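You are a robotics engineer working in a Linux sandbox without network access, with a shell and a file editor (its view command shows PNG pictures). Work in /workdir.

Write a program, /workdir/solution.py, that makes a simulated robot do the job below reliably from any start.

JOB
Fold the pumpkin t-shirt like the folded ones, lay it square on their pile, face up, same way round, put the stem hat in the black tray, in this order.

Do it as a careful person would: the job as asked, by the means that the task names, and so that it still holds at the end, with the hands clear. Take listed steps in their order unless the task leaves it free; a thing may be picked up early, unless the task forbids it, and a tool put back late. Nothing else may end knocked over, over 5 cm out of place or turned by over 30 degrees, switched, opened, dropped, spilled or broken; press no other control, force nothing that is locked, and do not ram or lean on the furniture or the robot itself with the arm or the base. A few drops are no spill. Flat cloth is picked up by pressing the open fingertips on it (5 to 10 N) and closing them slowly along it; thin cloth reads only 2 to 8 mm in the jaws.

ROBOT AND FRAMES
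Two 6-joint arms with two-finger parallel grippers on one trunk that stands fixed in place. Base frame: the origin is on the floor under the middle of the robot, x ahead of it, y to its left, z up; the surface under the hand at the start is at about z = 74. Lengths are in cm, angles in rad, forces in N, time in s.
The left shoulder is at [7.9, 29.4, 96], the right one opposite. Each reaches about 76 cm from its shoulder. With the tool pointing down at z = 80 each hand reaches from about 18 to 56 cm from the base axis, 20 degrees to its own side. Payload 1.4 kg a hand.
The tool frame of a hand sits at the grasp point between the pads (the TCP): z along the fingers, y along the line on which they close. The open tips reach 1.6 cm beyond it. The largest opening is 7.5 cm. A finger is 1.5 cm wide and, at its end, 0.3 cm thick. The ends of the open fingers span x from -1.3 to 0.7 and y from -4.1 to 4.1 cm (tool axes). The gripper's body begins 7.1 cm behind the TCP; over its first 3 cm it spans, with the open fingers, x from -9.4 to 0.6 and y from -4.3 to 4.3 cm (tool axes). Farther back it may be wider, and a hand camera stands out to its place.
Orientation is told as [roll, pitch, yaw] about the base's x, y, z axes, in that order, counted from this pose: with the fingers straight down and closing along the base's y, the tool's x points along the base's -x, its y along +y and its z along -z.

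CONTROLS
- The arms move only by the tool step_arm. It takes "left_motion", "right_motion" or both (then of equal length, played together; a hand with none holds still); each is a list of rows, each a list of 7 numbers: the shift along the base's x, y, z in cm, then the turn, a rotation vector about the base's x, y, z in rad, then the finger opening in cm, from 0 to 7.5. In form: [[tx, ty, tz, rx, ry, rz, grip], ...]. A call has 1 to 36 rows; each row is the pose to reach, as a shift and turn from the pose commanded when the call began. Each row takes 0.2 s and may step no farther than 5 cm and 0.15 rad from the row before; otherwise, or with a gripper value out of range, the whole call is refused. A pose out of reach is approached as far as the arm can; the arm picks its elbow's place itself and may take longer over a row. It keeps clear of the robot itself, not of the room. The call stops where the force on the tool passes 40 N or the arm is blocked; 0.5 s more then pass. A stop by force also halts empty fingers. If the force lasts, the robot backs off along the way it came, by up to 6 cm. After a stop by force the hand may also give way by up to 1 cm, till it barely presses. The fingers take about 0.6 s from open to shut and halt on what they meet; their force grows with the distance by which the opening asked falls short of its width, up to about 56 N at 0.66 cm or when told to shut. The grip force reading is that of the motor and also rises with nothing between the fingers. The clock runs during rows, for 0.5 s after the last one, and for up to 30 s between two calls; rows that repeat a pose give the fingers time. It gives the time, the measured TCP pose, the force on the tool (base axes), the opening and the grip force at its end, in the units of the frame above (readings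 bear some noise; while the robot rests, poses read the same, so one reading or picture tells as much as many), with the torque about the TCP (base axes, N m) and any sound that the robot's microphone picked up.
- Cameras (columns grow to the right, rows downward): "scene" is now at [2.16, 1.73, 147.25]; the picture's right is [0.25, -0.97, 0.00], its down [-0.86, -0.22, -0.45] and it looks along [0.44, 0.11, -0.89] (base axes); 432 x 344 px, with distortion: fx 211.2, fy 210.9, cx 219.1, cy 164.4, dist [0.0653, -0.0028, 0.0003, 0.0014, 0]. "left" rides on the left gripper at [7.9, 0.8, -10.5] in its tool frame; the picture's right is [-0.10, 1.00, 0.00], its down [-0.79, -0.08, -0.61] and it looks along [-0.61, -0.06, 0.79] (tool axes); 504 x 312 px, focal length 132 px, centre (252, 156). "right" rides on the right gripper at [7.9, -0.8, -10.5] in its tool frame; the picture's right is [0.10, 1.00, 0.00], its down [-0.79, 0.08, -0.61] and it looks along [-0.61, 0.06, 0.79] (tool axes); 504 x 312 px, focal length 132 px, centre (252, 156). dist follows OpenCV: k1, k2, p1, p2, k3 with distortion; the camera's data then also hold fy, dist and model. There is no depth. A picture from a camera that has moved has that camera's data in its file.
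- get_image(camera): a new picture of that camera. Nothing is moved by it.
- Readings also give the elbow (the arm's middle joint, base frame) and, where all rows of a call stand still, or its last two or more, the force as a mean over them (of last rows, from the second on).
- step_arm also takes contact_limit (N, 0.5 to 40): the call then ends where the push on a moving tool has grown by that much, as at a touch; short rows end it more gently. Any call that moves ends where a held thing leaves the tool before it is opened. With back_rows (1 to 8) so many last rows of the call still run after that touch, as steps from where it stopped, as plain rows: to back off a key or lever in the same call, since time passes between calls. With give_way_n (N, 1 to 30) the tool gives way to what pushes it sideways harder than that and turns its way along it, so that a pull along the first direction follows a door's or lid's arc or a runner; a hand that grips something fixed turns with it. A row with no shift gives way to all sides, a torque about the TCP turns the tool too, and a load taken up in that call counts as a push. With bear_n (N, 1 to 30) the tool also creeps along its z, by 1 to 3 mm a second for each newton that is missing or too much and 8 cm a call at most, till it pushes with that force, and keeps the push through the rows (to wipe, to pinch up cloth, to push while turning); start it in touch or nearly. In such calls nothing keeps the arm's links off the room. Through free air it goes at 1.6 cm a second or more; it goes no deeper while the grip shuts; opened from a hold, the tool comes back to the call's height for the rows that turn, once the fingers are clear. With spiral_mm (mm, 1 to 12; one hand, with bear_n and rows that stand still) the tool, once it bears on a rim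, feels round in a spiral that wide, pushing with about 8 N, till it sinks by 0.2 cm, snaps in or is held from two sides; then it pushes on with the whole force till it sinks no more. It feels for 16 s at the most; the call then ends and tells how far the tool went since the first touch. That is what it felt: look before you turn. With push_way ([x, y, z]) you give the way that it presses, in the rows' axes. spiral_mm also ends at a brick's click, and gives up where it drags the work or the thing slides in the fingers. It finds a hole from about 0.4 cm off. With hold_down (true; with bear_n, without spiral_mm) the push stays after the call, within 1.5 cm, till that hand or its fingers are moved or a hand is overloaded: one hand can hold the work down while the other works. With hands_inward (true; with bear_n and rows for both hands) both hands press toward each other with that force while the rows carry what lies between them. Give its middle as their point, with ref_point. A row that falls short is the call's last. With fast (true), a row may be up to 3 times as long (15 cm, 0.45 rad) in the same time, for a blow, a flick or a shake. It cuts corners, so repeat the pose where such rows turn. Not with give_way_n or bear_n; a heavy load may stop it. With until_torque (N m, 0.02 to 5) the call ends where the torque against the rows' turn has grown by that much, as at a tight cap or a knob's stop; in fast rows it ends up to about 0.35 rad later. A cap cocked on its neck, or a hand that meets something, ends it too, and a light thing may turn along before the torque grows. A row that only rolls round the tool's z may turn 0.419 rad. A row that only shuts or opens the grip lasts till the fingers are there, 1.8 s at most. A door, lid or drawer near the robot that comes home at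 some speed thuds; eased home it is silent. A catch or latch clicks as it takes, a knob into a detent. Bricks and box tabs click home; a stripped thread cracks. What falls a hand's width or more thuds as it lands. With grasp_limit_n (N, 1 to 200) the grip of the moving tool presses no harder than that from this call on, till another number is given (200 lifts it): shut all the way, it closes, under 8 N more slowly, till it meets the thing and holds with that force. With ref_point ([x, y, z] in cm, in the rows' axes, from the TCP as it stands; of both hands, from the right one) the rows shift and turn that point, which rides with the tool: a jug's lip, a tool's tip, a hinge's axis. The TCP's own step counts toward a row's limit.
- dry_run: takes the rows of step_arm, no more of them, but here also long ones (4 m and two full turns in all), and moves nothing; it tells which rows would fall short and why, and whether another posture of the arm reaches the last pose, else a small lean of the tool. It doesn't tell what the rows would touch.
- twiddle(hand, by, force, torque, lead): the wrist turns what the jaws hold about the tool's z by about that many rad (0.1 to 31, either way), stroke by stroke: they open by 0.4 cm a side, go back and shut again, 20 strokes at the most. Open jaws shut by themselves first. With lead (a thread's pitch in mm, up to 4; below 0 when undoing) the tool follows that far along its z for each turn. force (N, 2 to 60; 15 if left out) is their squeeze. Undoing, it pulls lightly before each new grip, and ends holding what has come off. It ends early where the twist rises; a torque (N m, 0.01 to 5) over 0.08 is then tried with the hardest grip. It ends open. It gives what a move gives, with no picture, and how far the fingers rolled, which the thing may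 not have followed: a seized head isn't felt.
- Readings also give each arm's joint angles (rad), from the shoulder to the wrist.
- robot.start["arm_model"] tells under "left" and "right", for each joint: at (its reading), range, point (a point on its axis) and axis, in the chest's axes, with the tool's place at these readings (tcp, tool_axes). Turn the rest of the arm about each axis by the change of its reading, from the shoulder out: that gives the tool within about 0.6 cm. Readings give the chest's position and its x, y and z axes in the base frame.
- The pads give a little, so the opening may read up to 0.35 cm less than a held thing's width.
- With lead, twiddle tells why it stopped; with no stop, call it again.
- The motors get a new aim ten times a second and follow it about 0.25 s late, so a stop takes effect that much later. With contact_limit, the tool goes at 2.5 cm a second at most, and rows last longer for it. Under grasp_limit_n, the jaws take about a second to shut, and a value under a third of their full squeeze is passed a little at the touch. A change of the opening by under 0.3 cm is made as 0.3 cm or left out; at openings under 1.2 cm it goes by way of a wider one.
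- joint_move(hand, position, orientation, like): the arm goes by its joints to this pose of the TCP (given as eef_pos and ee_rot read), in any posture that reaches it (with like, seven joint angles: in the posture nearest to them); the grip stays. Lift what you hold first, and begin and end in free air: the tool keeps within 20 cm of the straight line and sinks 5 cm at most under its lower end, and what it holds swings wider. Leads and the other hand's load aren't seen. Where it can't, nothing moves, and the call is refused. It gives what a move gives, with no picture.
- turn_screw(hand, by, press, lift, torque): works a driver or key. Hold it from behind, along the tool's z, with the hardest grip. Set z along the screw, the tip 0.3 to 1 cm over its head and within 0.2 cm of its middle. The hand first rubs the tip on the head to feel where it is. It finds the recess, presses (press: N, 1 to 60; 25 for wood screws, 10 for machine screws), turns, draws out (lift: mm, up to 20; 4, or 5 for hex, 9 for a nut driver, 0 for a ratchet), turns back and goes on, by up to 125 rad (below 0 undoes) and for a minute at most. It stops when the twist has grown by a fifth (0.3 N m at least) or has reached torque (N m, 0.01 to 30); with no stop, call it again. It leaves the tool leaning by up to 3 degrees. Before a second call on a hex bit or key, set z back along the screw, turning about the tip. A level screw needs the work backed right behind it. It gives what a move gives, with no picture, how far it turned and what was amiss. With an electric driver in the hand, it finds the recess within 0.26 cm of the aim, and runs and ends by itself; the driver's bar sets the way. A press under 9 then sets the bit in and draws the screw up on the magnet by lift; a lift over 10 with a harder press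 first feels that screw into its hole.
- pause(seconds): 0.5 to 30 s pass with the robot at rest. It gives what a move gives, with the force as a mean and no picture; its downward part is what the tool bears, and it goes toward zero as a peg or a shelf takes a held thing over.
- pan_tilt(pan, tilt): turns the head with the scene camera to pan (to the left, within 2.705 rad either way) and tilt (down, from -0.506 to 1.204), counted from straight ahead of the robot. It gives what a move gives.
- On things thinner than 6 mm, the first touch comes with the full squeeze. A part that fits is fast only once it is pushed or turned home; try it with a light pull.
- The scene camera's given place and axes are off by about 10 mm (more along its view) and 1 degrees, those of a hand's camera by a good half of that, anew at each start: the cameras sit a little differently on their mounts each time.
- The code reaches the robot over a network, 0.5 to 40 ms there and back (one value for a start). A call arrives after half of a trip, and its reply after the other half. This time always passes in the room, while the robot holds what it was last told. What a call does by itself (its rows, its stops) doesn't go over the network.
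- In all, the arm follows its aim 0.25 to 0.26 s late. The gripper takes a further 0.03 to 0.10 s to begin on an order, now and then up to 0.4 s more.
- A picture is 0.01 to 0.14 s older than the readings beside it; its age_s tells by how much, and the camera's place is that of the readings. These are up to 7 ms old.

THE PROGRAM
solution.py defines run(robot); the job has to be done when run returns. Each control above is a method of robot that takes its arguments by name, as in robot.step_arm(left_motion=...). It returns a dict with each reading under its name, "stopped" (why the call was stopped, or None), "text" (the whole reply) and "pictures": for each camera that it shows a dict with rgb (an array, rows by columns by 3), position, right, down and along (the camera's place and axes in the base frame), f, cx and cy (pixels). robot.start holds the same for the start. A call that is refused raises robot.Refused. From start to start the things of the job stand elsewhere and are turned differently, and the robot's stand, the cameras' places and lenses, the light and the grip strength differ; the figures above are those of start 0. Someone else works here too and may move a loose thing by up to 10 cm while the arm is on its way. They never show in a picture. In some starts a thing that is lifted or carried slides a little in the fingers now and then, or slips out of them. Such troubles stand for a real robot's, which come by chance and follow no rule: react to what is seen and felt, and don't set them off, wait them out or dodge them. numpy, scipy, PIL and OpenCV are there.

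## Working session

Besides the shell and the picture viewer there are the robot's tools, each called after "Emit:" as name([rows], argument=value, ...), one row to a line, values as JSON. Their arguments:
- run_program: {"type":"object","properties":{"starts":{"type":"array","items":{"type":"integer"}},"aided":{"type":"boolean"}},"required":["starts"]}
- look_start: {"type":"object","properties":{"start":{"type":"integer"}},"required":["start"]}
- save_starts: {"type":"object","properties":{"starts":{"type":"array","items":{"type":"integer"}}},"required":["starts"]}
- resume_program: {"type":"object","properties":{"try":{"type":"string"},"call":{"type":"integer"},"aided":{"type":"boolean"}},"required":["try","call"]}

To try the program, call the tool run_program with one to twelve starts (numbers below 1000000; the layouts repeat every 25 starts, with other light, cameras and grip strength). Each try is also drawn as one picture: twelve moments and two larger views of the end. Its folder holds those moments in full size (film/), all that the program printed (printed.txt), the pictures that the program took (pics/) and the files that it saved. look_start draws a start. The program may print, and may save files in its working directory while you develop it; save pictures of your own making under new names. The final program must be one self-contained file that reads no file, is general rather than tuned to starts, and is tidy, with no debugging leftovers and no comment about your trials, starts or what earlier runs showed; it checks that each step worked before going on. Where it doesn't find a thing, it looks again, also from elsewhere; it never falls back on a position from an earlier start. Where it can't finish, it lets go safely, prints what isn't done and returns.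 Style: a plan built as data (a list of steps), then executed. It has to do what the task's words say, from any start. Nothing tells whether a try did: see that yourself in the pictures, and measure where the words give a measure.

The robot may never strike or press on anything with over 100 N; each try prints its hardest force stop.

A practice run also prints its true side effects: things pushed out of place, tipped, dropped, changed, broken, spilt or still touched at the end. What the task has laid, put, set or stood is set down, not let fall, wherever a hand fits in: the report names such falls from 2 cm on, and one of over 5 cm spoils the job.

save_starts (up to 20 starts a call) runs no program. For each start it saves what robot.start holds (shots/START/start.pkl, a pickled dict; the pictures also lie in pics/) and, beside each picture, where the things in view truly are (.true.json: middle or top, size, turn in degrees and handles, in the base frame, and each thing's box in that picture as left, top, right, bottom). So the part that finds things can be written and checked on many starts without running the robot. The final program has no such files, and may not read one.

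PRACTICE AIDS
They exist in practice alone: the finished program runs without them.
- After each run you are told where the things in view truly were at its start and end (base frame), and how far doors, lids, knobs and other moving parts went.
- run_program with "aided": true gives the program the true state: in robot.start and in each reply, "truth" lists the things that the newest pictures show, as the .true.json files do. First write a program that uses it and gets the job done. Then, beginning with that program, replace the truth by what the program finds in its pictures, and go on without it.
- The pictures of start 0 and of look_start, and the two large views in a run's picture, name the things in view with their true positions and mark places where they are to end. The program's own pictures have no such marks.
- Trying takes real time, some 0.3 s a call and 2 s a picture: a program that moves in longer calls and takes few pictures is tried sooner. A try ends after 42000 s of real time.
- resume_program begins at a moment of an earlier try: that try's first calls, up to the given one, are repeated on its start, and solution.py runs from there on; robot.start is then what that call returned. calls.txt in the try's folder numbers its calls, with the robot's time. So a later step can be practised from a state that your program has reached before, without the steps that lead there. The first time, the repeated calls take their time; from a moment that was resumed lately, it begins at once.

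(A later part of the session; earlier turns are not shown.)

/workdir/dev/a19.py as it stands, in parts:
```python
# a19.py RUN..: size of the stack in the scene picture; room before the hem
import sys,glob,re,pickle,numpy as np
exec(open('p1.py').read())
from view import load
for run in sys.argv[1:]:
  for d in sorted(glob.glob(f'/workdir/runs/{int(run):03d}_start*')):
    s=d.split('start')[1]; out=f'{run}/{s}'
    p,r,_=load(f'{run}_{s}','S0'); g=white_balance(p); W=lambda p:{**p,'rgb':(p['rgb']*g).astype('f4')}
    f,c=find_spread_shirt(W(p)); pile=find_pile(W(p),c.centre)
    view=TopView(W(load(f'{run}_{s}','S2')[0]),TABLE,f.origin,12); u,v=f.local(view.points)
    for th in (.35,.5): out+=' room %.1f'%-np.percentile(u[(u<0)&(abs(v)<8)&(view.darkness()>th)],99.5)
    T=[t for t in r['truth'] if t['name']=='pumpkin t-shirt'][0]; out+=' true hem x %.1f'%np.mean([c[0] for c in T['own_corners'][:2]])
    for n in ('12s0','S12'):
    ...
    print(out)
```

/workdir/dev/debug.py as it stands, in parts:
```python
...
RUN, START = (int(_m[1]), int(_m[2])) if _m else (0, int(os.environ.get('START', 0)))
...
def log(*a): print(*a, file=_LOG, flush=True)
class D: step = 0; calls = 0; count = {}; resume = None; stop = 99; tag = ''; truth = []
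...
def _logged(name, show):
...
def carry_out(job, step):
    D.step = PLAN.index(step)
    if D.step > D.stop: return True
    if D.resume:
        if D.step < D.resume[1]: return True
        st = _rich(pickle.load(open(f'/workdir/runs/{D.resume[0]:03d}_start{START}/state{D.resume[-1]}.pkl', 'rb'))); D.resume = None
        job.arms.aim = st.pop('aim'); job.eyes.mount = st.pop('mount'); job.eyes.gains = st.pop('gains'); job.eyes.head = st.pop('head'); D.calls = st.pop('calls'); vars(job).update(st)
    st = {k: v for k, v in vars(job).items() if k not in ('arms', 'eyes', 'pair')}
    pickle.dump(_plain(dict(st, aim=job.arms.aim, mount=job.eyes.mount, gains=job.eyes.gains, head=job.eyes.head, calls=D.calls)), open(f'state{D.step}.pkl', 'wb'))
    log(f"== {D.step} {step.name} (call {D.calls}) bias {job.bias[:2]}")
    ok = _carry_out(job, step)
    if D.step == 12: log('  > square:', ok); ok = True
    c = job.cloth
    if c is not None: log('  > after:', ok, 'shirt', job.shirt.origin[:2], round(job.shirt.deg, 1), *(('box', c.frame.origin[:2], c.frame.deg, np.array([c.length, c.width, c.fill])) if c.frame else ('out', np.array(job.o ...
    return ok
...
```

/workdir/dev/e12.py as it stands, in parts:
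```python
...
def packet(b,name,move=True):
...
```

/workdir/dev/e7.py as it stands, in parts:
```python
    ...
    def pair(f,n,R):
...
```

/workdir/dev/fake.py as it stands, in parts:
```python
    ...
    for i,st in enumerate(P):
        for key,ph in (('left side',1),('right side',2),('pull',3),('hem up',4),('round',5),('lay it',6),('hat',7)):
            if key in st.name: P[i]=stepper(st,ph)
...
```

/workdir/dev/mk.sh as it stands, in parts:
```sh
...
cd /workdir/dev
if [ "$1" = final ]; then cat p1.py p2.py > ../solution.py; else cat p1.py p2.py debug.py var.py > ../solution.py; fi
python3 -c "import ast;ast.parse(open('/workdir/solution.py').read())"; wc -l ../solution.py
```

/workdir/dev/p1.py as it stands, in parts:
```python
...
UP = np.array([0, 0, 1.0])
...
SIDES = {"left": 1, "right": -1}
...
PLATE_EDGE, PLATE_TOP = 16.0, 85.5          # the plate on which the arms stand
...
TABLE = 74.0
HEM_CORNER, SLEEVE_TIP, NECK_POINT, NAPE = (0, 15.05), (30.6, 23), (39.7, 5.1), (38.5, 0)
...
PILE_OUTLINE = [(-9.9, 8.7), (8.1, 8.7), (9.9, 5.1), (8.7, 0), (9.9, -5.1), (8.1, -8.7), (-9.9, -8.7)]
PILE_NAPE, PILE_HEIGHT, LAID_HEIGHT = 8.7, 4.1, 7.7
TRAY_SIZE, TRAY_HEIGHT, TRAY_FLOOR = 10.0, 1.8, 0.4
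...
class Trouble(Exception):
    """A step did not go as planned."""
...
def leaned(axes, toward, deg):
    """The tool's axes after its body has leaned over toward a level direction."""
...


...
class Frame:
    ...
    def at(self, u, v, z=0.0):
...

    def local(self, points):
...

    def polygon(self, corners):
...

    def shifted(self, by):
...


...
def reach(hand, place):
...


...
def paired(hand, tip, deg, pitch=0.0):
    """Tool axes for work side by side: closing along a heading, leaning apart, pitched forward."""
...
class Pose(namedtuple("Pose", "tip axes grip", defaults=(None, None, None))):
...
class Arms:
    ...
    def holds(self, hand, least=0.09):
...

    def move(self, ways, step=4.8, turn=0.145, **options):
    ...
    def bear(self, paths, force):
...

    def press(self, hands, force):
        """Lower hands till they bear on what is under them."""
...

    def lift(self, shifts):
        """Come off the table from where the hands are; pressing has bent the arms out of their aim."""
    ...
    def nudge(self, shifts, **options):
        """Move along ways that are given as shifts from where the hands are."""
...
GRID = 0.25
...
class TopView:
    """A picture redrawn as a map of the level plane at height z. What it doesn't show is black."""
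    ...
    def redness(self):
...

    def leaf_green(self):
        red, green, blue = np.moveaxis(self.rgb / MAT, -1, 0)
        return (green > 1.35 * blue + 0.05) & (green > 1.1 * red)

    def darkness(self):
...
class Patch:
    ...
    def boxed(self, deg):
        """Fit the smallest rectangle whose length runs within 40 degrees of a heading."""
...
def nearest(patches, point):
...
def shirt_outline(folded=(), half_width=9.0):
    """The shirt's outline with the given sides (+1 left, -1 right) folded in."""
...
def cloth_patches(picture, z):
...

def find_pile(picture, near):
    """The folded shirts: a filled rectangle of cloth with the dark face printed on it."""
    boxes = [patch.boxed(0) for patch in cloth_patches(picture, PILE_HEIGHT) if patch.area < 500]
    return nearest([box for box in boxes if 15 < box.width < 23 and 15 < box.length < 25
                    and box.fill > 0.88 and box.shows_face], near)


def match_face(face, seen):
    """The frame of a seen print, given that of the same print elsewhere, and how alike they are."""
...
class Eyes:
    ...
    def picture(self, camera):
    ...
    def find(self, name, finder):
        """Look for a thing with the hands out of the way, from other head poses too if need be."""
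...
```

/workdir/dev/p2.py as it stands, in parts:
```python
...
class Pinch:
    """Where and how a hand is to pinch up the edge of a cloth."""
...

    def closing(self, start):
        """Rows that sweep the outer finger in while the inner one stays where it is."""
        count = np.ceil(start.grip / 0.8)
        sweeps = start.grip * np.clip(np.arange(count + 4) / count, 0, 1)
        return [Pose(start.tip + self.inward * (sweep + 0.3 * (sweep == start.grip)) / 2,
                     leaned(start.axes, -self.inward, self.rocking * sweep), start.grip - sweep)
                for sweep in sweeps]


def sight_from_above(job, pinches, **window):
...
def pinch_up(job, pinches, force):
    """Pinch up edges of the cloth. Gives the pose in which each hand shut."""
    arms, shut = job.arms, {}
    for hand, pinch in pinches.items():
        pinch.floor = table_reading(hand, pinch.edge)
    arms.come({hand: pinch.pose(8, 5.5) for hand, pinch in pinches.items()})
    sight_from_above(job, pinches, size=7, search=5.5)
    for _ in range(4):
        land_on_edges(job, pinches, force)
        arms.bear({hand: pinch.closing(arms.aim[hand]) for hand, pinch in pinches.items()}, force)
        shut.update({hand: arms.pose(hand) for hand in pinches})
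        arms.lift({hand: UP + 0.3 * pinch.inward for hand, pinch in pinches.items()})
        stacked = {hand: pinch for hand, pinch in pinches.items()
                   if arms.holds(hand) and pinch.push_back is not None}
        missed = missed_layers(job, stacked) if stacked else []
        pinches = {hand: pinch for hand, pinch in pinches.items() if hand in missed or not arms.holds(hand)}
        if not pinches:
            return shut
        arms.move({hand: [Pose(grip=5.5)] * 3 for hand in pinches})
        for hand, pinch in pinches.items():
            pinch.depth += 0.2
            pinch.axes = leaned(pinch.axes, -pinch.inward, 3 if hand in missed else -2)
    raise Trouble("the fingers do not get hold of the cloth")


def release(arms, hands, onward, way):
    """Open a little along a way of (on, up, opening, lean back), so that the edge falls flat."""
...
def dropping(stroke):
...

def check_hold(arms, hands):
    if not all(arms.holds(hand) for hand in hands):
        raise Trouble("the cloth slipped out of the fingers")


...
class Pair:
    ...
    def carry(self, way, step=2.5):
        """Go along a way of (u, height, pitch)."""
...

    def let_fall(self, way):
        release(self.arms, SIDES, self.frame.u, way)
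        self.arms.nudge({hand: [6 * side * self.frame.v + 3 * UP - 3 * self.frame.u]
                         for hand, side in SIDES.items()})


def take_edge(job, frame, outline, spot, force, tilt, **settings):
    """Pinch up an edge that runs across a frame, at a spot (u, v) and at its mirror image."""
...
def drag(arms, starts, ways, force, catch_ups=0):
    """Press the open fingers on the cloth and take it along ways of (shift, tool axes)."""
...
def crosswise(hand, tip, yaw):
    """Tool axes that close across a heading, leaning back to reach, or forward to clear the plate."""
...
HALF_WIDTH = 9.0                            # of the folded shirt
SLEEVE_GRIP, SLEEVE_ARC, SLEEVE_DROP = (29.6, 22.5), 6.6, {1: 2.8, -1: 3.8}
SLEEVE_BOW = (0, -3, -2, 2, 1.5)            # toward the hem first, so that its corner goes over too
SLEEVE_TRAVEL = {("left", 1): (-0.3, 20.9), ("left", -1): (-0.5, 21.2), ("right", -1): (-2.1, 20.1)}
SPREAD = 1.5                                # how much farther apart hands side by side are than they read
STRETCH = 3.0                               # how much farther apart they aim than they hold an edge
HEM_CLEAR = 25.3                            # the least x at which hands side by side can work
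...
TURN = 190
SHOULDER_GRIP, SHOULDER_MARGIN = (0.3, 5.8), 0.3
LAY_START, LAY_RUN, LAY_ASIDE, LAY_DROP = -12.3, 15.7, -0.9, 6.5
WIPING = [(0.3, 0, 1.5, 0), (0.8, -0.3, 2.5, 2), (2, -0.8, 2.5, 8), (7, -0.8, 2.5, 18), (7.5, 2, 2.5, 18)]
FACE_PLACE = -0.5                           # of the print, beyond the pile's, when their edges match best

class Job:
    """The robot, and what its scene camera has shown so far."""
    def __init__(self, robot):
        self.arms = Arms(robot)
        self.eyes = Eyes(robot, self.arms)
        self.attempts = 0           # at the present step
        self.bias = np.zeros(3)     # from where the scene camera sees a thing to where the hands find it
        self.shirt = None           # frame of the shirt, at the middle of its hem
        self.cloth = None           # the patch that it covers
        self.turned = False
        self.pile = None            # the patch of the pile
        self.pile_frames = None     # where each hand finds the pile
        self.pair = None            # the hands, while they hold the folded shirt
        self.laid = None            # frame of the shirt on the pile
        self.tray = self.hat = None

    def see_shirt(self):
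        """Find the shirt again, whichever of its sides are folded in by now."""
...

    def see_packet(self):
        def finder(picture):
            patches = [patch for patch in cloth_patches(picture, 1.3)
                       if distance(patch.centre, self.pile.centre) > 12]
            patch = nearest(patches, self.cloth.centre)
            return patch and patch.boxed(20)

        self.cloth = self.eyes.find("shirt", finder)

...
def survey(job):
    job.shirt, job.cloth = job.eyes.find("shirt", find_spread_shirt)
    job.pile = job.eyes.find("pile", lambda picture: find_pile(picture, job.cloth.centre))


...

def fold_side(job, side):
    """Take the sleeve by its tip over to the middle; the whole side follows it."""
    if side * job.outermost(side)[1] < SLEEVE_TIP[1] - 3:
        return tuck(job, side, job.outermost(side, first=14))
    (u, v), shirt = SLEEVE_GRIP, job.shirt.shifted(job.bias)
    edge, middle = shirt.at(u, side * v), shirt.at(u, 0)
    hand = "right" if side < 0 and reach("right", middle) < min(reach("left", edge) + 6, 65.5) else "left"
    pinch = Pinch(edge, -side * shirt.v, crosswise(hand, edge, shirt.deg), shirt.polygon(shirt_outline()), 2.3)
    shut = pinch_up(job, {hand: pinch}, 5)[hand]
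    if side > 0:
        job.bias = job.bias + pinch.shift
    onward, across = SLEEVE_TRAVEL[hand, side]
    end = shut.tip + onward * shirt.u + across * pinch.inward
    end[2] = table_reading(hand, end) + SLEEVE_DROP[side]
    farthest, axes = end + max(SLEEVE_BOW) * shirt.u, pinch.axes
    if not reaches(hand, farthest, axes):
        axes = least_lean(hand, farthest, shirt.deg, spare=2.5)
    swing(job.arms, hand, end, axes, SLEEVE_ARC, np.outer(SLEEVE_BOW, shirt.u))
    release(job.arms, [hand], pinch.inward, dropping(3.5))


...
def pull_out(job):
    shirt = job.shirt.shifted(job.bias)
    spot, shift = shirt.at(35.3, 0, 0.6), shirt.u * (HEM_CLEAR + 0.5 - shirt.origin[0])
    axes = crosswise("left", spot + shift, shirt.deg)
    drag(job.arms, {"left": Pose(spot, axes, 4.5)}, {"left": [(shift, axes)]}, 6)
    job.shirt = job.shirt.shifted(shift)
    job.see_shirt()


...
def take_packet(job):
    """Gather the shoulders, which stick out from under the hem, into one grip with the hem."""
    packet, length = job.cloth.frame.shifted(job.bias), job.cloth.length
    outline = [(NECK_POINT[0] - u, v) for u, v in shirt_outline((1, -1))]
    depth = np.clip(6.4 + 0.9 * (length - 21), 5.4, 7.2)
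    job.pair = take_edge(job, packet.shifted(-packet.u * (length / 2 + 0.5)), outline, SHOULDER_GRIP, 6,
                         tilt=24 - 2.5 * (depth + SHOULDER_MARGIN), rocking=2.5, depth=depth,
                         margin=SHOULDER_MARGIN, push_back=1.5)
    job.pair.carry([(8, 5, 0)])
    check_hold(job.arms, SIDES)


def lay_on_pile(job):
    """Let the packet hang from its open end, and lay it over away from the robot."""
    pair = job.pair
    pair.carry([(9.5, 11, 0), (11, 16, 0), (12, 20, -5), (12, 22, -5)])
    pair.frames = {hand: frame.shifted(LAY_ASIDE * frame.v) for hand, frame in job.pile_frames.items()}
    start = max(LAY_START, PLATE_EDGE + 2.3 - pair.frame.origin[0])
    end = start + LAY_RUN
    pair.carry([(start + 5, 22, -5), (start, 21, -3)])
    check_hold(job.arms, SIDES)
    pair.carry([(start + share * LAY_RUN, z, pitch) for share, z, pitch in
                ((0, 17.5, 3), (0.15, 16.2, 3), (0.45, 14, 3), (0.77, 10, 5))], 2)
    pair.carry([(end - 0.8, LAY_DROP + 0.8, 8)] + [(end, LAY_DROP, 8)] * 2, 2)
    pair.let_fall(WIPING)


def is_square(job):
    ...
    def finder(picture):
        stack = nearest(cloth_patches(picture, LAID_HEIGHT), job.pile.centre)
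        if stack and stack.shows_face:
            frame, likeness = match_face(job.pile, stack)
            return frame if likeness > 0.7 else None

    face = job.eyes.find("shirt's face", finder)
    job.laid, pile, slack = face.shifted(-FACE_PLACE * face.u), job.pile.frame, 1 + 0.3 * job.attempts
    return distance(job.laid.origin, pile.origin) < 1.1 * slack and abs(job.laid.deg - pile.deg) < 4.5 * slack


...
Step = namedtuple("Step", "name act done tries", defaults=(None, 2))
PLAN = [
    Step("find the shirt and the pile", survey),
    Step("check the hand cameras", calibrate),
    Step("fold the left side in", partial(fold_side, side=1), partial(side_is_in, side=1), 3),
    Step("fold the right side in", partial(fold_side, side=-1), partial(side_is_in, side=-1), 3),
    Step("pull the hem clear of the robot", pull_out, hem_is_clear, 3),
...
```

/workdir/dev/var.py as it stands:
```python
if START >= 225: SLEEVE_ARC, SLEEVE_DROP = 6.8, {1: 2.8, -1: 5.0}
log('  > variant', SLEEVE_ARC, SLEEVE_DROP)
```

```bash
cd /workdir/dev; python3 - <<'EOF'
s=open('a19.py').read()
s=s.replace("    for th in (.35,.5): out+=' room %.1f'%-np.percentile(u[(u<0)&(abs(v)<8)&(view.darkness()>th)],99.5)\n",
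"    for th in (-.04,-.05): out+=' room %.1f'%(np.sum((u<0)&(u>-10)&(abs(v)<8)&(view.redness()<th))*GRID**2/16)\n    out+=' plate %.3f'%np.median(view.redness()[(u<-10.5)&(abs(v)<8)])\n")
open('a19.py','w').write(s)
EOF
python3 a19.py 28 29 30
```

```text
28/150 room 0.8 room 0.0 plate -0.036 true hem x 19.2 | 12s0 area 1.08 L 18.6 W 18.4 fill 0.99 | S12 area 1.08 L 18.7 W 18.4 fill 0.99
28/151 room 2.4 room 1.6 plate -0.035 true hem x 20.6 | 12s0 area 1.04 L 18.0 W 17.7 fill 1.00 | S12 area 1.04 L 18.0 W 17.7 fill 1.00
28/152 room 0.2 room 0.0 plate -0.033 true hem x 17.5 | 12s0 area 1.06 L 19.6 W 17.6 fill 0.99 | S12 area 1.06 L 19.6 W 17.6 fill 0.99
28/153 room 4.8 room 3.6 plate -0.038 true hem x 23.1 | 12s0 area 1.18 L 20.3 W 20.1 fill 0.97 | S12 area 1.18 L 20.3 W 20.1 fill 0.97
28/154 room 1.5 room 0.0 plate -0.035 true hem x 19.5 | 12s0 area 1.05 L 18.5 W 17.3 fill 0.99 | S12 area 1.05 L 18.4 W 17.3 fill 0.99
28/155 room 0.6 room 0.0 plate -0.035 true hem x 17.5 | 12s0 area 1.09 L 19.4 W 17.4 fill 0.99 | S12 area 1.09 L 19.4 W 17.3 fill 0.99
28/156 room 1.7 room 1.6 plate -0.031 true hem x 22.1
28/157 room 1.4 room 0.1 plate -0.032 true hem x 19.2 | 12s0 area 1.10 L 18.5 W 18.8 fill 0.99 | S12 area 1.10 L 18.6 W 18.7 fill 0.99
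28/158 room 4.7 room 4.1 plate -0.034 true hem x 23.8 | 12s0 area 1.12 L 18.3 W 19.1 fill 0.98 | S12 area 1.12 L 18.4 W 19.1 fill 0.98
28/159 room 0.5 room 0.0 plate -0.032 true hem x 17.2 | 12s0 area 1.05 L 19.4 W 17.2 fill 0.99 | S12 area 1.05 L 19.4 W 17.3 fill 0.99
28/160 room 7.9 room 7.4 plate -0.034 true hem x 26.8 | 12s0 area 1.02 L 19.4 W 16.3 fill 0.99 | S12 area 1.02 L 19.3 W 16.3 fill 0.99
28/161 room 1.0 room 0.0 plate -0.030 true hem x 20.1 | 12s0 area 1.13 L 19.4 W 17.1 fill 0.99 | S12 area 1.13 L 19.4 W 17.1 fill 0.99
29/175 room 0.2 room 0.0 plate -0.034 true hem x 19.2 | 12s0 area 1.02 L 18.1 W 17.0 fill 0.99 | S12 area 1.04 L 18.2 W 17.2 fill 0.99
29/176 room 2.1 room 1.6 plate -0.034 true hem x 20.6 | 12s0 area 1.11 L 19.3 W 17.4 fill 0.99 | S12 area 1.02 L 18.7 W 16.6 fill 0.99
29/177 room 1.0 room 0.0 plate -0.033 true hem x 17.5 | 12s0 area 1.04 L 18.1 W 18.2 fill 0.99 | S12 area 1.03 L 18.1 W 18.1 fill 0.99
29/178 room 4.5 room 3.4 plate -0.036 true hem x 23.1 | 12s0 area 1.09 L 19.2 W 17.8 fill 1.00 | S12 area 1.07 L 18.9 W 18.0 fill 0.99
29/179 room 1.1 room 0.2 plate -0.034 true hem x 19.5 | 12s0 area 1.05 L 19.5 W 17.1 fill 0.99 | S12 area 1.02 L 19.1 W 17.2 fill 0.98
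29/180 room 0.3 room 0.0 plate -0.033 true hem x 17.5 | 12s0 area 1.05 L 17.7 W 17.7 fill 1.00 | S12 area 1.02 L 17.3 W 17.8 fill 0.99
29/181 room 3.4 room 2.4 plate -0.034 true hem x 22.1 | 12s0 area 1.06 L 18.2 W 17.8 fill 1.00 | S12 area 1.06 L 18.2 W 17.8 fill 1.00
29/182 room 0.4 room 0.0 plate -0.034 true hem x 19.2 | 12s0 area 1.12 L 19.2 W 17.4 fill 0.99 | S12 area 1.03 L 17.7 W 17.2 fill 1.00
29/183 room 4.1 room 3.8 plate -0.034 true hem x 23.8 | 12s0 area 1.04 L 18.9 W 16.8 fill 1.00 | S12 area 1.04 L 18.9 W 16.9 fill 0.99
29/184 room 0.2 room 0.0 plate -0.032 true hem x 17.2 | 12s0 area 0.97 L 17.2 W 16.8 fill 0.98 | S12 area 0.94 L 17.1 W 16.3 fill 1.00
29/185 room 7.4 room 7.2 plate -0.035 true hem x 26.8 | 12s0 area 0.98 L 18.8 W 16.7 fill 0.98 | S12 area 0.98 L 18.7 W 16.8 fill 0.99
29/186 room 0.5 room 0.0 plate -0.035 true hem x 20.1 | 12s0 area 1.10 L 18.8 W 19.0 fill 0.99 | S12 area 1.11 L 18.7 W 19.2 fill 0.99
30/200 room 0.1 room 0.0 plate -0.033 true hem x 19.2 | 12s0 area 1.21 L 18.8 W 18.9 fill 0.99 | S12 area 1.21 L 18.2 W 19.3 fill 0.99
30/201 room 1.9 room 1.3 plate -0.035 true hem x 20.6 | 12s0 area 1.25 L 20.7 W 18.1 fill 0.98 | S12 area 1.14 L 17.4 W 19.0 fill 1.00
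30/202 room 0.0 room 0.0 plate -0.033 true hem x 17.5 | 12s0 area 1.12 L 20.3 W 17.2 fill 0.97 | S12 area 0.96 L 17.4 W 17.0 fill 0.97
30/205 room 0.0 room 0.0 plate -0.033 true hem x 17.5 | 12s0 area 1.23 L 20.6 W 17.7 fill 0.96 | S12 area 1.07 L 16.7 W 18.2 fill 1.00
30/206 room 3.1 room 2.2 plate -0.033 true hem x 22.1 | 12s0 area 1.21 L 18.7 W 20.1 fill 0.99 | S12 area 1.20 L 18.4 W 20.2 fill 0.99
30/207 room 1.3 room 0.0 plate -0.034 true hem x 19.2 | 12s0 area 1.23 L 20.3 W 18.5 fill 0.96 | S12 area 1.17 L 17.7 W 19.6 fill 0.99
30/208 room 4.8 room 4.3 plate -0.036 true hem x 23.8 | 12s0 area 1.13 L 19.9 W 18.8 fill 0.98 | S12 area 1.09 L 19.0 W 18.8 fill 0.99
30/209 room 0.1 room 0.0 plate -0.033 true hem x 17.2 | 12s0 area 1.32 L 19.8 W 22.8 fill 0.85 | S12 area 1.27 L 18.3 W 23.2 fill 0.87
30/210 room 7.9 room 7.7 plate -0.038 true hem x 26.8 | 12s0 area 1.17 L 23.2 W 17.2 fill 0.96 | S12 area 1.00 L 19.2 W 17.4 fill 0.99
30/231 room 3.0 room 2.3 plate -0.033 true hem x 22.1 | 12s0 area 1.11 L 18.4 W 19.3 fill 0.97 | S12 area 1.09 L 18.6 W 18.5 fill 0.98
30/233 room 5.0 room 4.2 plate -0.035 true hem x 23.8 | 12s0 area 0.96 L 18.8 W 15.9 fill 0.98 | S12 area 1.00 L 18.8 W 16.7 fill 0.97
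30/235 room 7.5 room 6.9 plate -0.035 true hem x 26.8 | 12s0 area 1.28 L 18.7 W 23.4 fill 0.89 | S12 area 1.29 L 18.7 W 23.6 fill 0.89
```

```bash
cd /workdir/dev; python3 - <<'EOF'
def sub(s,a,b):
    assert s.count(a)==1,(s.count(a),a); return s.replace(a,b)
s=open('p1.py').read()
s=sub(s,"PILE_NAPE, PILE_HEIGHT, LAID_HEIGHT = 8.7, 4.1, 7.7","PILE_HEIGHT, LAID_HEIGHT = 4.1, 7.7")
s=sub(s,'''def find_pile(picture, near):''','''def width_near_hem(shirt, patch):
    u, _ = shirt.local(patch.points)
    return np.sum((3 < u) & (u < 10)) * GRID**2 / 7


def room_before_hem(picture, shirt):
    """How much bare mat shows between the hem and the table's edge."""
    view = TopView(picture, TABLE, shirt.origin, 14)
    u, v = shirt.local(view.points)
    return np.sum(view.mat_green() & (-10 < u) & (u < 0) & (abs(v) < 8)) * GRID**2 / 16


def find_pile(picture, near):''')
s=sub(s,'''    def leaf_green(self):''','''    def mat_green(self):
        return self.redness() < -0.05

    def leaf_green(self):''')
open('p1.py','w').write(s)

s=open('p2.py').read()
s=sub(s,'''
    def closing(self, start):
        """Rows that sweep the outer finger in while the inner one stays where it is."""
        count = np.ceil(start.grip / 0.8)
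        sweeps = start.grip * np.clip(np.arange(count + 4) / count, 0, 1)
        return [Pose(start.tip + self.inward * (sweep + 0.3 * (sweep == start.grip)) / 2,
                     leaned(start.axes, -self.inward, self.rocking * sweep), start.grip - sweep)
                for sweep in sweeps]
''','''

def closing(start, inward, rocking):
    """Rows that sweep the outer finger in while the inner one stays where it is."""
    count = np.ceil(start.grip / 0.8)
    sweeps = start.grip * np.clip(np.arange(count + 4) / count, 0, 1)
    return [Pose(start.tip + inward * (sweep + 0.3 * (sweep == start.grip)) / 2,
                 leaned(start.axes, -inward, rocking * sweep), start.grip - sweep) for sweep in sweeps]
''')
s=sub(s,"        arms.bear({hand: pinch.closing(arms.aim[hand]) for hand, pinch in pinches.items()}, force)\n",
"        arms.bear({hand: closing(arms.aim[hand], pinch.inward, pinch.rocking)\n                   for hand, pinch in pinches.items()}, force)\n")
s=sub(s,'''def check_hold(arms, hands):''','''def wiping(stroke):
    return [(0.3, 0, 1.5, 0), (0.8, -0.3, 2.5, 2), (2, -0.8, 2.5, 8), (stroke, -0.8, 2.5, 18),
            (stroke + 0.5, 2, 2.5, 18)]


def check_hold(arms, hands):''')
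s=sub(s,'''    def let_fall(self, way):''','''    def take_more(self, depth, force):
        """With the outer fingers left at the held edge, step over the layers behind it and shut again."""
        def pose(hand, tilt, opening):
            outer = self.arms.aim[hand].tip + 0.3 * inward
            across = np.cos(np.radians(tilt)) * inward + np.sin(np.radians(tilt)) * UP
            return Pose(outer + across * opening / 2, paired(hand, outer, self.frame.deg, -tilt), opening)

        inward = self.frame.u
        way = [(34, share * depth) for share in (0, 0, 0.33, 0.66, 1, 1)] + [(16, depth)]
        self.arms.move({hand: [pose(hand, *each) for each in way] for hand in SIDES}, turn=0.1)
        self.arms.press(SIDES, force)
        self.arms.bear({hand: closing(self.arms.aim[hand], inward, 3) for hand in SIDES}, force)
        self.arms.lift(dict.fromkeys(SIDES, UP + 0.3 * inward))
        self.shift(depth * inward)

    def let_fall(self, way):''')
s=sub(s,'''SLEEVE_TRAVEL = {("left", 1): (-0.3, 20.9), ("left", -1): (-0.5, 21.2), ("right", -1): (-2.1, 20.1)}
''','''SLEEVE_TRAVEL = {("left", 1): (-1.1, 19.8), ("left", -1): (-1.3, 20.1), ("right", -1): (-2.5, 19.5)}
SLEEVE_ROCKING = 0
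EASY_REACH = {"left": 53.5, "right": 62.5}  # to the right sleeve's tip, and to where that tip is to go
''')
s=sub(s,'''SHOULDER_GRIP, SHOULDER_MARGIN = (0.3, 5.8), 0.3
LAY_START, LAY_RUN, LAY_ASIDE, LAY_DROP = -12.3, 15.7, -0.9, 6.5
WIPING = [(0.3, 0, 1.5, 0), (0.8, -0.3, 2.5, 2), (2, -0.8, 2.5, 8), (7, -0.8, 2.5, 18), (7.5, 2, 2.5, 18)]
''','''SHOULDER_GRIP, GRIP_DEPTH = (0.3, 5.8), 6.9
ALL_LAYERS = 0.52                           # the least that shoulders and hem together read in the jaws
LAY_START, LAY_ASIDE, LAY_DROP = -12.3, -0.9, 6.5
''')
s=sub(s,'''        self.turned = False
''','''        self.scale = 1.0            # from widths in the scene camera's pictures to true ones
        self.turned = False
''')
s=sub(s,'''        self.laid = None ''','''        self.gathered = None        # how much of its length they have gathered up
        self.laid = None ''')
s=sub(s,'''    def see_packet(self):''','''    def hem_width(self):
        """The shirt's width near its hem, which shows past an arm that holds a sleeve."""
        patch = nearest(cloth_patches(self.eyes.picture("scene"), 0.5), self.shirt.at(12, 0))
        return self.scale * width_near_hem(self.shirt, patch) if patch else 0

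    def see_packet(self):''')
s=sub(s,'''    job.pile = job.eyes.find("pile", lambda picture: find_pile(picture, job.cloth.centre))
''','''    job.scale = 2 * HEM_CORNER[1] / width_near_hem(job.shirt, job.cloth)
    job.pile = job.eyes.find("pile", lambda picture: find_pile(picture, job.cloth.centre))
''')
s=sub(s,'''def fold_side(job, side):''','''def overreach(job):
    """By how much the fold of the right side lies beyond each hand's easy reach."""
    (u, v), shirt = SLEEVE_GRIP, job.shirt.shifted(job.bias)
    spots = {"left": shirt.at(u, -v), "right": shirt.at(u, 0)}
    return {hand: reach(hand, spot) - EASY_REACH[hand] for hand, spot in spots.items()}


def pull(job, spot, by):
    """Press on the shirt at a spot (u, v) and draw it along its length."""
    shirt = job.shirt.shifted(job.bias)
    tip, shift = shirt.at(*spot, 0.6), by * shirt.u
    axes = crosswise("left", tip + shift, shirt.deg)
    drag(job.arms, {"left": Pose(tip, axes, 4.5)}, {"left": [(shift, axes)]}, 6)
    job.shirt = job.shirt.shifted(shift)
    job.see_shirt()


def draw_nearer(job):
    room = job.eyes.find("mat", partial(room_before_hem, shirt=job.shirt))
    if min(overreach(job).values()) > 0.5 and room > 1.2:
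        pull(job, (5, -1), -room - 0.4)


def fold_side(job, side):''')
s=sub(s,'''    edge, middle = shirt.at(u, side * v), shirt.at(u, 0)
    hand = "right" if side < 0 and reach("right", middle) < min(reach("left", edge) + 6, 65.5) else "left"
    pinch = Pinch(edge, -side * shirt.v, crosswise(hand, edge, shirt.deg), shirt.polygon(shirt_outline()), 2.3)
''','''    edge, hand = shirt.at(u, side * v), "left" if side > 0 else min(SIDES, key=overreach(job).get)
    pinch = Pinch(edge, -side * shirt.v, crosswise(hand, edge, shirt.deg), shirt.polygon(shirt_outline()), 2.3,
                  rocking=SLEEVE_ROCKING * (side < 0 and hand == "left"))
''')
s=sub(s,'''    release(job.arms, [hand], pinch.inward, dropping(3.5))
''','''    for most in (2.6, 1.5, 1):
        excess = job.hem_width() - HALF_WIDTH - (HEM_CORNER[1] if side > 0 else HALF_WIDTH)
        if excess < 0.4:
            break
        job.arms.nudge({hand: [min(excess, most) * (0.6 * shirt.u + 0.8 * pinch.inward)] * 2}, step=0.8)
    release(job.arms, [hand], pinch.inward, dropping(3.5))
''')
s=sub(s,'''    shirt = job.shirt.shifted(job.bias)
    spot, shift = shirt.at(35.3, 0, 0.6), shirt.u * (HEM_CLEAR + 0.5 - shirt.origin[0])
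    axes = crosswise("left", spot + shift, shirt.deg)
    drag(job.arms, {"left": Pose(spot, axes, 4.5)}, {"left": [(shift, axes)]}, 6)
    job.shirt = job.shirt.shifted(shift)
    job.see_shirt()
''','''    pull(job, (35.3, 0), HEM_CLEAR + 0.5 - (job.shirt.origin + job.bias)[0])
''')
s=sub(s,'''    depth = np.clip(6.4 + 0.9 * (length - 21), 5.4, 7.2)
    job.pair = take_edge(job, packet.shifted(-packet.u * (length / 2 + 0.5)), outline, SHOULDER_GRIP, 6,
                         tilt=24 - 2.5 * (depth + SHOULDER_MARGIN), rocking=2.5, depth=depth,
                         margin=SHOULDER_MARGIN, push_back=1.5)
''','''    job.gathered = depth = GRIP_DEPTH + np.clip(0.9 * (length - 21), -0.9, 0.7)
    margin = min(0.3, 7.5 - depth)
    job.pair = take_edge(job, packet.shifted(-packet.u * (length / 2 + 0.5)), outline, SHOULDER_GRIP, 6,
                         tilt=24 - 2.5 * (depth + margin), rocking=2.5, depth=depth, margin=margin,
                         push_back=1.5)
    if not all(job.arms.holds(hand, ALL_LAYERS) for hand in SIDES):
        job.pair.take_more(2.8, 6)
        job.gathered += 2.8
''')
s=sub(s,'''    pair.frames = {hand: frame.shifted(LAY_ASIDE * frame.v) for hand, frame in job.pile_frames.items()}
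    start = max(LAY_START, PLATE_EDGE + 2.3 - pair.frame.origin[0])
    end = start + LAY_RUN
''','''    start = max(LAY_START, PLATE_EDGE + 2.3 - job.pile_frames["right"].origin[0])
    aside, run = LAY_ASIDE - 0.3 * (start - LAY_START), job.cloth.length - job.gathered + 1.1
    pair.frames = {hand: frame.shifted(aside * frame.v) for hand, frame in job.pile_frames.items()}
''')
s=sub(s,'''    pair.carry([(start + share * LAY_RUN, z, pitch) for share, z, pitch in
                ((0, 17.5, 3), (0.15, 16.2, 3), (0.45, 14, 3), (0.77, 10, 5))], 2)
    pair.carry([(end - 0.8, LAY_DROP + 0.8, 8)] + [(end, LAY_DROP, 8)] * 2, 2)
    pair.let_fall(WIPING)
''','''    for curve in ([(0, 0.7, 3), (0.15, 0.62, 3), (0.45, 0.48, 3), (0.77, 0.22, 5)],
                  [(0.95, 0.05, 8), (1, 0, 8), (1, 0, 8)]):
        pair.carry([(start + on * run, LAY_DROP + up * run, pitch) for on, up, pitch in curve], 2)
    pair.let_fall(wiping(job.gathered + 0.4))
''')
s=sub(s,'''        if stack and stack.shows_face:
            frame, likeness = match_face(job.pile, stack)
            return frame if likeness > 0.7 else None

    face = job.eyes.find("shirt's face", finder)
''','''        if stack and stack.shows_face:
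            frame, likeness = match_face(job.pile, stack)
            return (frame, stack.boxed(0)) if likeness > 0.7 else None

    face, stack = job.eyes.find("shirt's face", finder)
    if stack.fill < 0.92 and stack.width > 22:
        raise Trouble("a part of the shirt hangs off the pile")
''')
s=sub(s,'''    Step("fold the right side in"''','''    Step("draw the right sleeve within easy reach", draw_nearer),
    Step("fold the right side in"''')
open('p2.py','w').write(s)

s=open('debug.py').read()
s=sub(s,"if D.step == 12: log","if D.step == 13: log")
s+='''_hem_width = Job.hem_width
def hem_width(self):
    w = _hem_width(self); log(f'  > hem_width {w:.2f}'); return w
Job.hem_width = hem_width
_logged('overreach', lambda r, a: np.array(list(r.values()))); _logged('room_before_hem', lambda r, a: r)
'''
open('debug.py','w').write(s)
open('var.py','w').write('''if START in (281, 250, 255): SLEEVE_ROCKING = 1.3
if START in (283, 259, 253): GRIP_DEPTH = 4.7
log('  > variant', SLEEVE_ROCKING, GRIP_DEPTH)
''')
s=open('fake.py').read()
s=sub(s,"('pull',3)","('pull the hem',3)")
open('fake.py','w').write(s)
EOF
./mk.sh; python3 fake.py 8 10 6 2; grep -n "draw\|hem_width\|overreach\|room\|PRINT" /tmp/f/log.txt | head -30; cat a12.py a1.py fin.py
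```

```text
1466 ../solution.py
8 t 274
10 t 273
Not done: pull the hem clear of the robot; turn the hem corners in; fold the hem up to the collar; turn the folded shirt round; set it straight; measure the pile; take the folded shirt by its open end; lay it on the pile; set it square on the pile; put the hat in the tray
6 t 134
Not done: pull the hem clear of the robot; turn the hem corners in; fold the hem up to the collar; turn the folded shirt round; set it straight; measure the pile; take the folded shirt by its open end; lay it on the pile; set it square on the pile; put the hat in the tray
2 t 120
42:  > hem_width 29.93
46:  > hem_width 29.93
50:  > hem_width 29.93
63:== 3 draw the right sleeve within easy reach (call 34) bias [1.3 0.5]
65:  > room_before_hem 10.0
66:  > overreach [ 1.99 -1.77]
70:  > overreach [ 1.99 -1.77]
93:  > hem_width 29.93
97:  > hem_width 29.93
101:  > hem_width 29.93
182:  PRINT Not done: pull the hem clear of the robot; turn the hem corners in; fold the hem up to the collar; turn the folded shirt round; set it straight; measure the pile; take the folded shirt by its open end; lay it on the pile; set it square on the pile; put the hat in the tray
# a12.py RUN [name]: laid shirt in the pile's frame (pile: u +-9.95, v +-9, nape 8.7)
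from view import *
run=sys.argv[1]; names=sys.argv[2:] or ['12s0','S12']
for d in sorted(glob.glob(f'/workdir/runs/{int(run):03d}_start*')):
    s=d.split('start')[-1]; prev=None
    for name in names:
        try: p,r,_=load(f'{run}_{s}',name)
        except Exception: continue
        P=[t for t in r['truth'] if t['name'].startswith('folded')]; T=[t for t in r['truth'] if t['name']=='pumpkin t-shirt'][0]
        if not P: continue
        P=max(P,key=lambda t:t['centre'][2]); c=np.array(P['centre']); a=np.radians(P['yaw']+90); R=np.array([[np.cos(a),np.sin(a)],[-np.sin(a),np.cos(a)]])
        f=lambda q:(np.array(q)[...,:2]-c[:2])@R.T
        C=f(T['corners']); C=np.array([C[np.argmax(C@w)] for w in ((-1,1),(-1,-1),(1,1),(1,-1))])
        g=lambda q:'%5.1f,%5.1f'%tuple(q)
        out=f"NL{g(C[0])} NR{g(C[1])} FL{g(C[2])} FR{g(C[3])} nape{g(f(T['neck']))} z{T['neck'][2]-78.1:4.1f} hem{g(f(T['own_corners'][0]))}|{g(f(T['own_corners'][1]))} mid{g(f(T['centre']))} h{T['top_z']-78.1:.1f} o{T['lies_open']}"
        if out!=prev: print(s if prev is None else '  +',out)
        prev=out
# a1.py run starts : side folds
import sys,re,glob
exec(open('p1.py').read())
from view import load
np.set_printoptions(precision=1,suppress=True,linewidth=200)
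run=int(sys.argv[1])
def sh(r): return [t for t in r['truth'] if t['name']=='pumpkin t-shirt'][0]
for d in sorted(glob.glob(f'/workdir/runs/{run:03d}_*')):
    s=d.split('start')[1]; L=open(d+'/log.txt').read()
    try: t0=sh(load(f'{run}_{s}','S0')[1]); p,r,_=load(f'{run}_{s}','S3')
    except Exception as e: continue
    t=sh(r); hem=np.mean(t0['own_corners'][:2],0); S0=Frame(hem,heading(np.array(t0['neck'])-hem))
    patch=nearest(cloth_patches(p,.5),t['centre']); F,share=fit_outline(p,patch,shirt_outline((1,-1)),S0)
    u,v=F.local(patch.points); w=[np.ptp(v[abs(u-k)<1]) for k in (4,20,34)]
    T=Frame(np.array(t['neck'])-38.5*F.u,F.deg); c=np.array(T.local(t['own_corners'])).T
    out=f"{s} w{np.array(w)} hem v{c[:2,1]} tipL{c[2]} tipR{c[3]} top{t['top_z']}"
    for k in (2,3):
        sec=L.split(f'== {k} ')[1].split('== ')[0]
        P=re.findall(r'pinch_up (.)\[(.*?)\]\[(.*?)\].* o(\S+)/',sec); W=re.findall(r'swing .\[(.*?)\]',sec)
        a=np.array(P[-1][1].split(),float); b=np.array(W[-1].split(),float); S=S0
        if k==3:
            t2=sh(load(f'{run}_{s}','S2')[1]); tipv=S0.local(t2['own_corners'][3])[1]
        else: tipv=23
        out+=f" |{P[-1][0]} o{P[-1][3]} in{abs(tipv)-abs(S0.local(a)[1]):.1f} d{np.array([(b-a)@S.u,abs((b-a)@S.v),(b-a)[2]])} n{sec.count('press')}"
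    print(out)
# fin.py cols run/starts [name]: laid shirt from the scene camera, drawn at its own height, with the pile's true outline
from view import *
ims=[]; name=sys.argv[3] if len(sys.argv)>3 else 'S12'
for spec in sys.argv[2].split('+'):
  run,starts=spec.split('/')
  if '-' in starts: a,b=starts.split('-'); starts=','.join(map(str,range(int(a),int(b)+1)))
  for s in starts.split(','):
    try: p,r,_=load(f'{run}_{s}',name)
    except Exception: continue
    P=[t for t in r['truth'] if t['name'].startswith('folded')][0]; T=[t for t in r['truth'] if t['name']=='pumpkin t-shirt'][0]; c=P['centre']; k=float(os.environ.get('K',9))
    x=(int(c[0]-15),int(c[0]+15)); y=(int(c[1]-14),int(c[1]+14)); im=cv2.convertScaleAbs(top(p,z=79.8,s=k,x=x,y=y,grid=False),alpha=1.2)
    a=np.radians(P['yaw']+90); u=np.array([np.cos(a),np.sin(a)]); v=np.array([-u[1],u[0]]); px=lambda q:(int((y[1]-q[1])*k),int((x[1]-q[0])*k))
    cv2.polylines(im,[np.array([px(c[:2]+i*9.95*u+j*9*v) for i,j in((1,1),(1,-1),(-1,-1),(-1,1))])],True,(255,255,255),1)
    for q in T['corners']: cv2.circle(im,px(q),3,(0,255,0),-1)
    for q in T['own_corners']+[T['neck']]: cv2.circle(im,px(q),2,(255,0,0),-1)
    cv2.putText(im,f"{s} top{T['top_z']} o{T['lies_open']}",(2,12),0,.45,(0,255,255),1); ims.append(im)
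cv2.imwrite('/workdir/v/o.png',tile(ims,int(sys.argv[1])))
```

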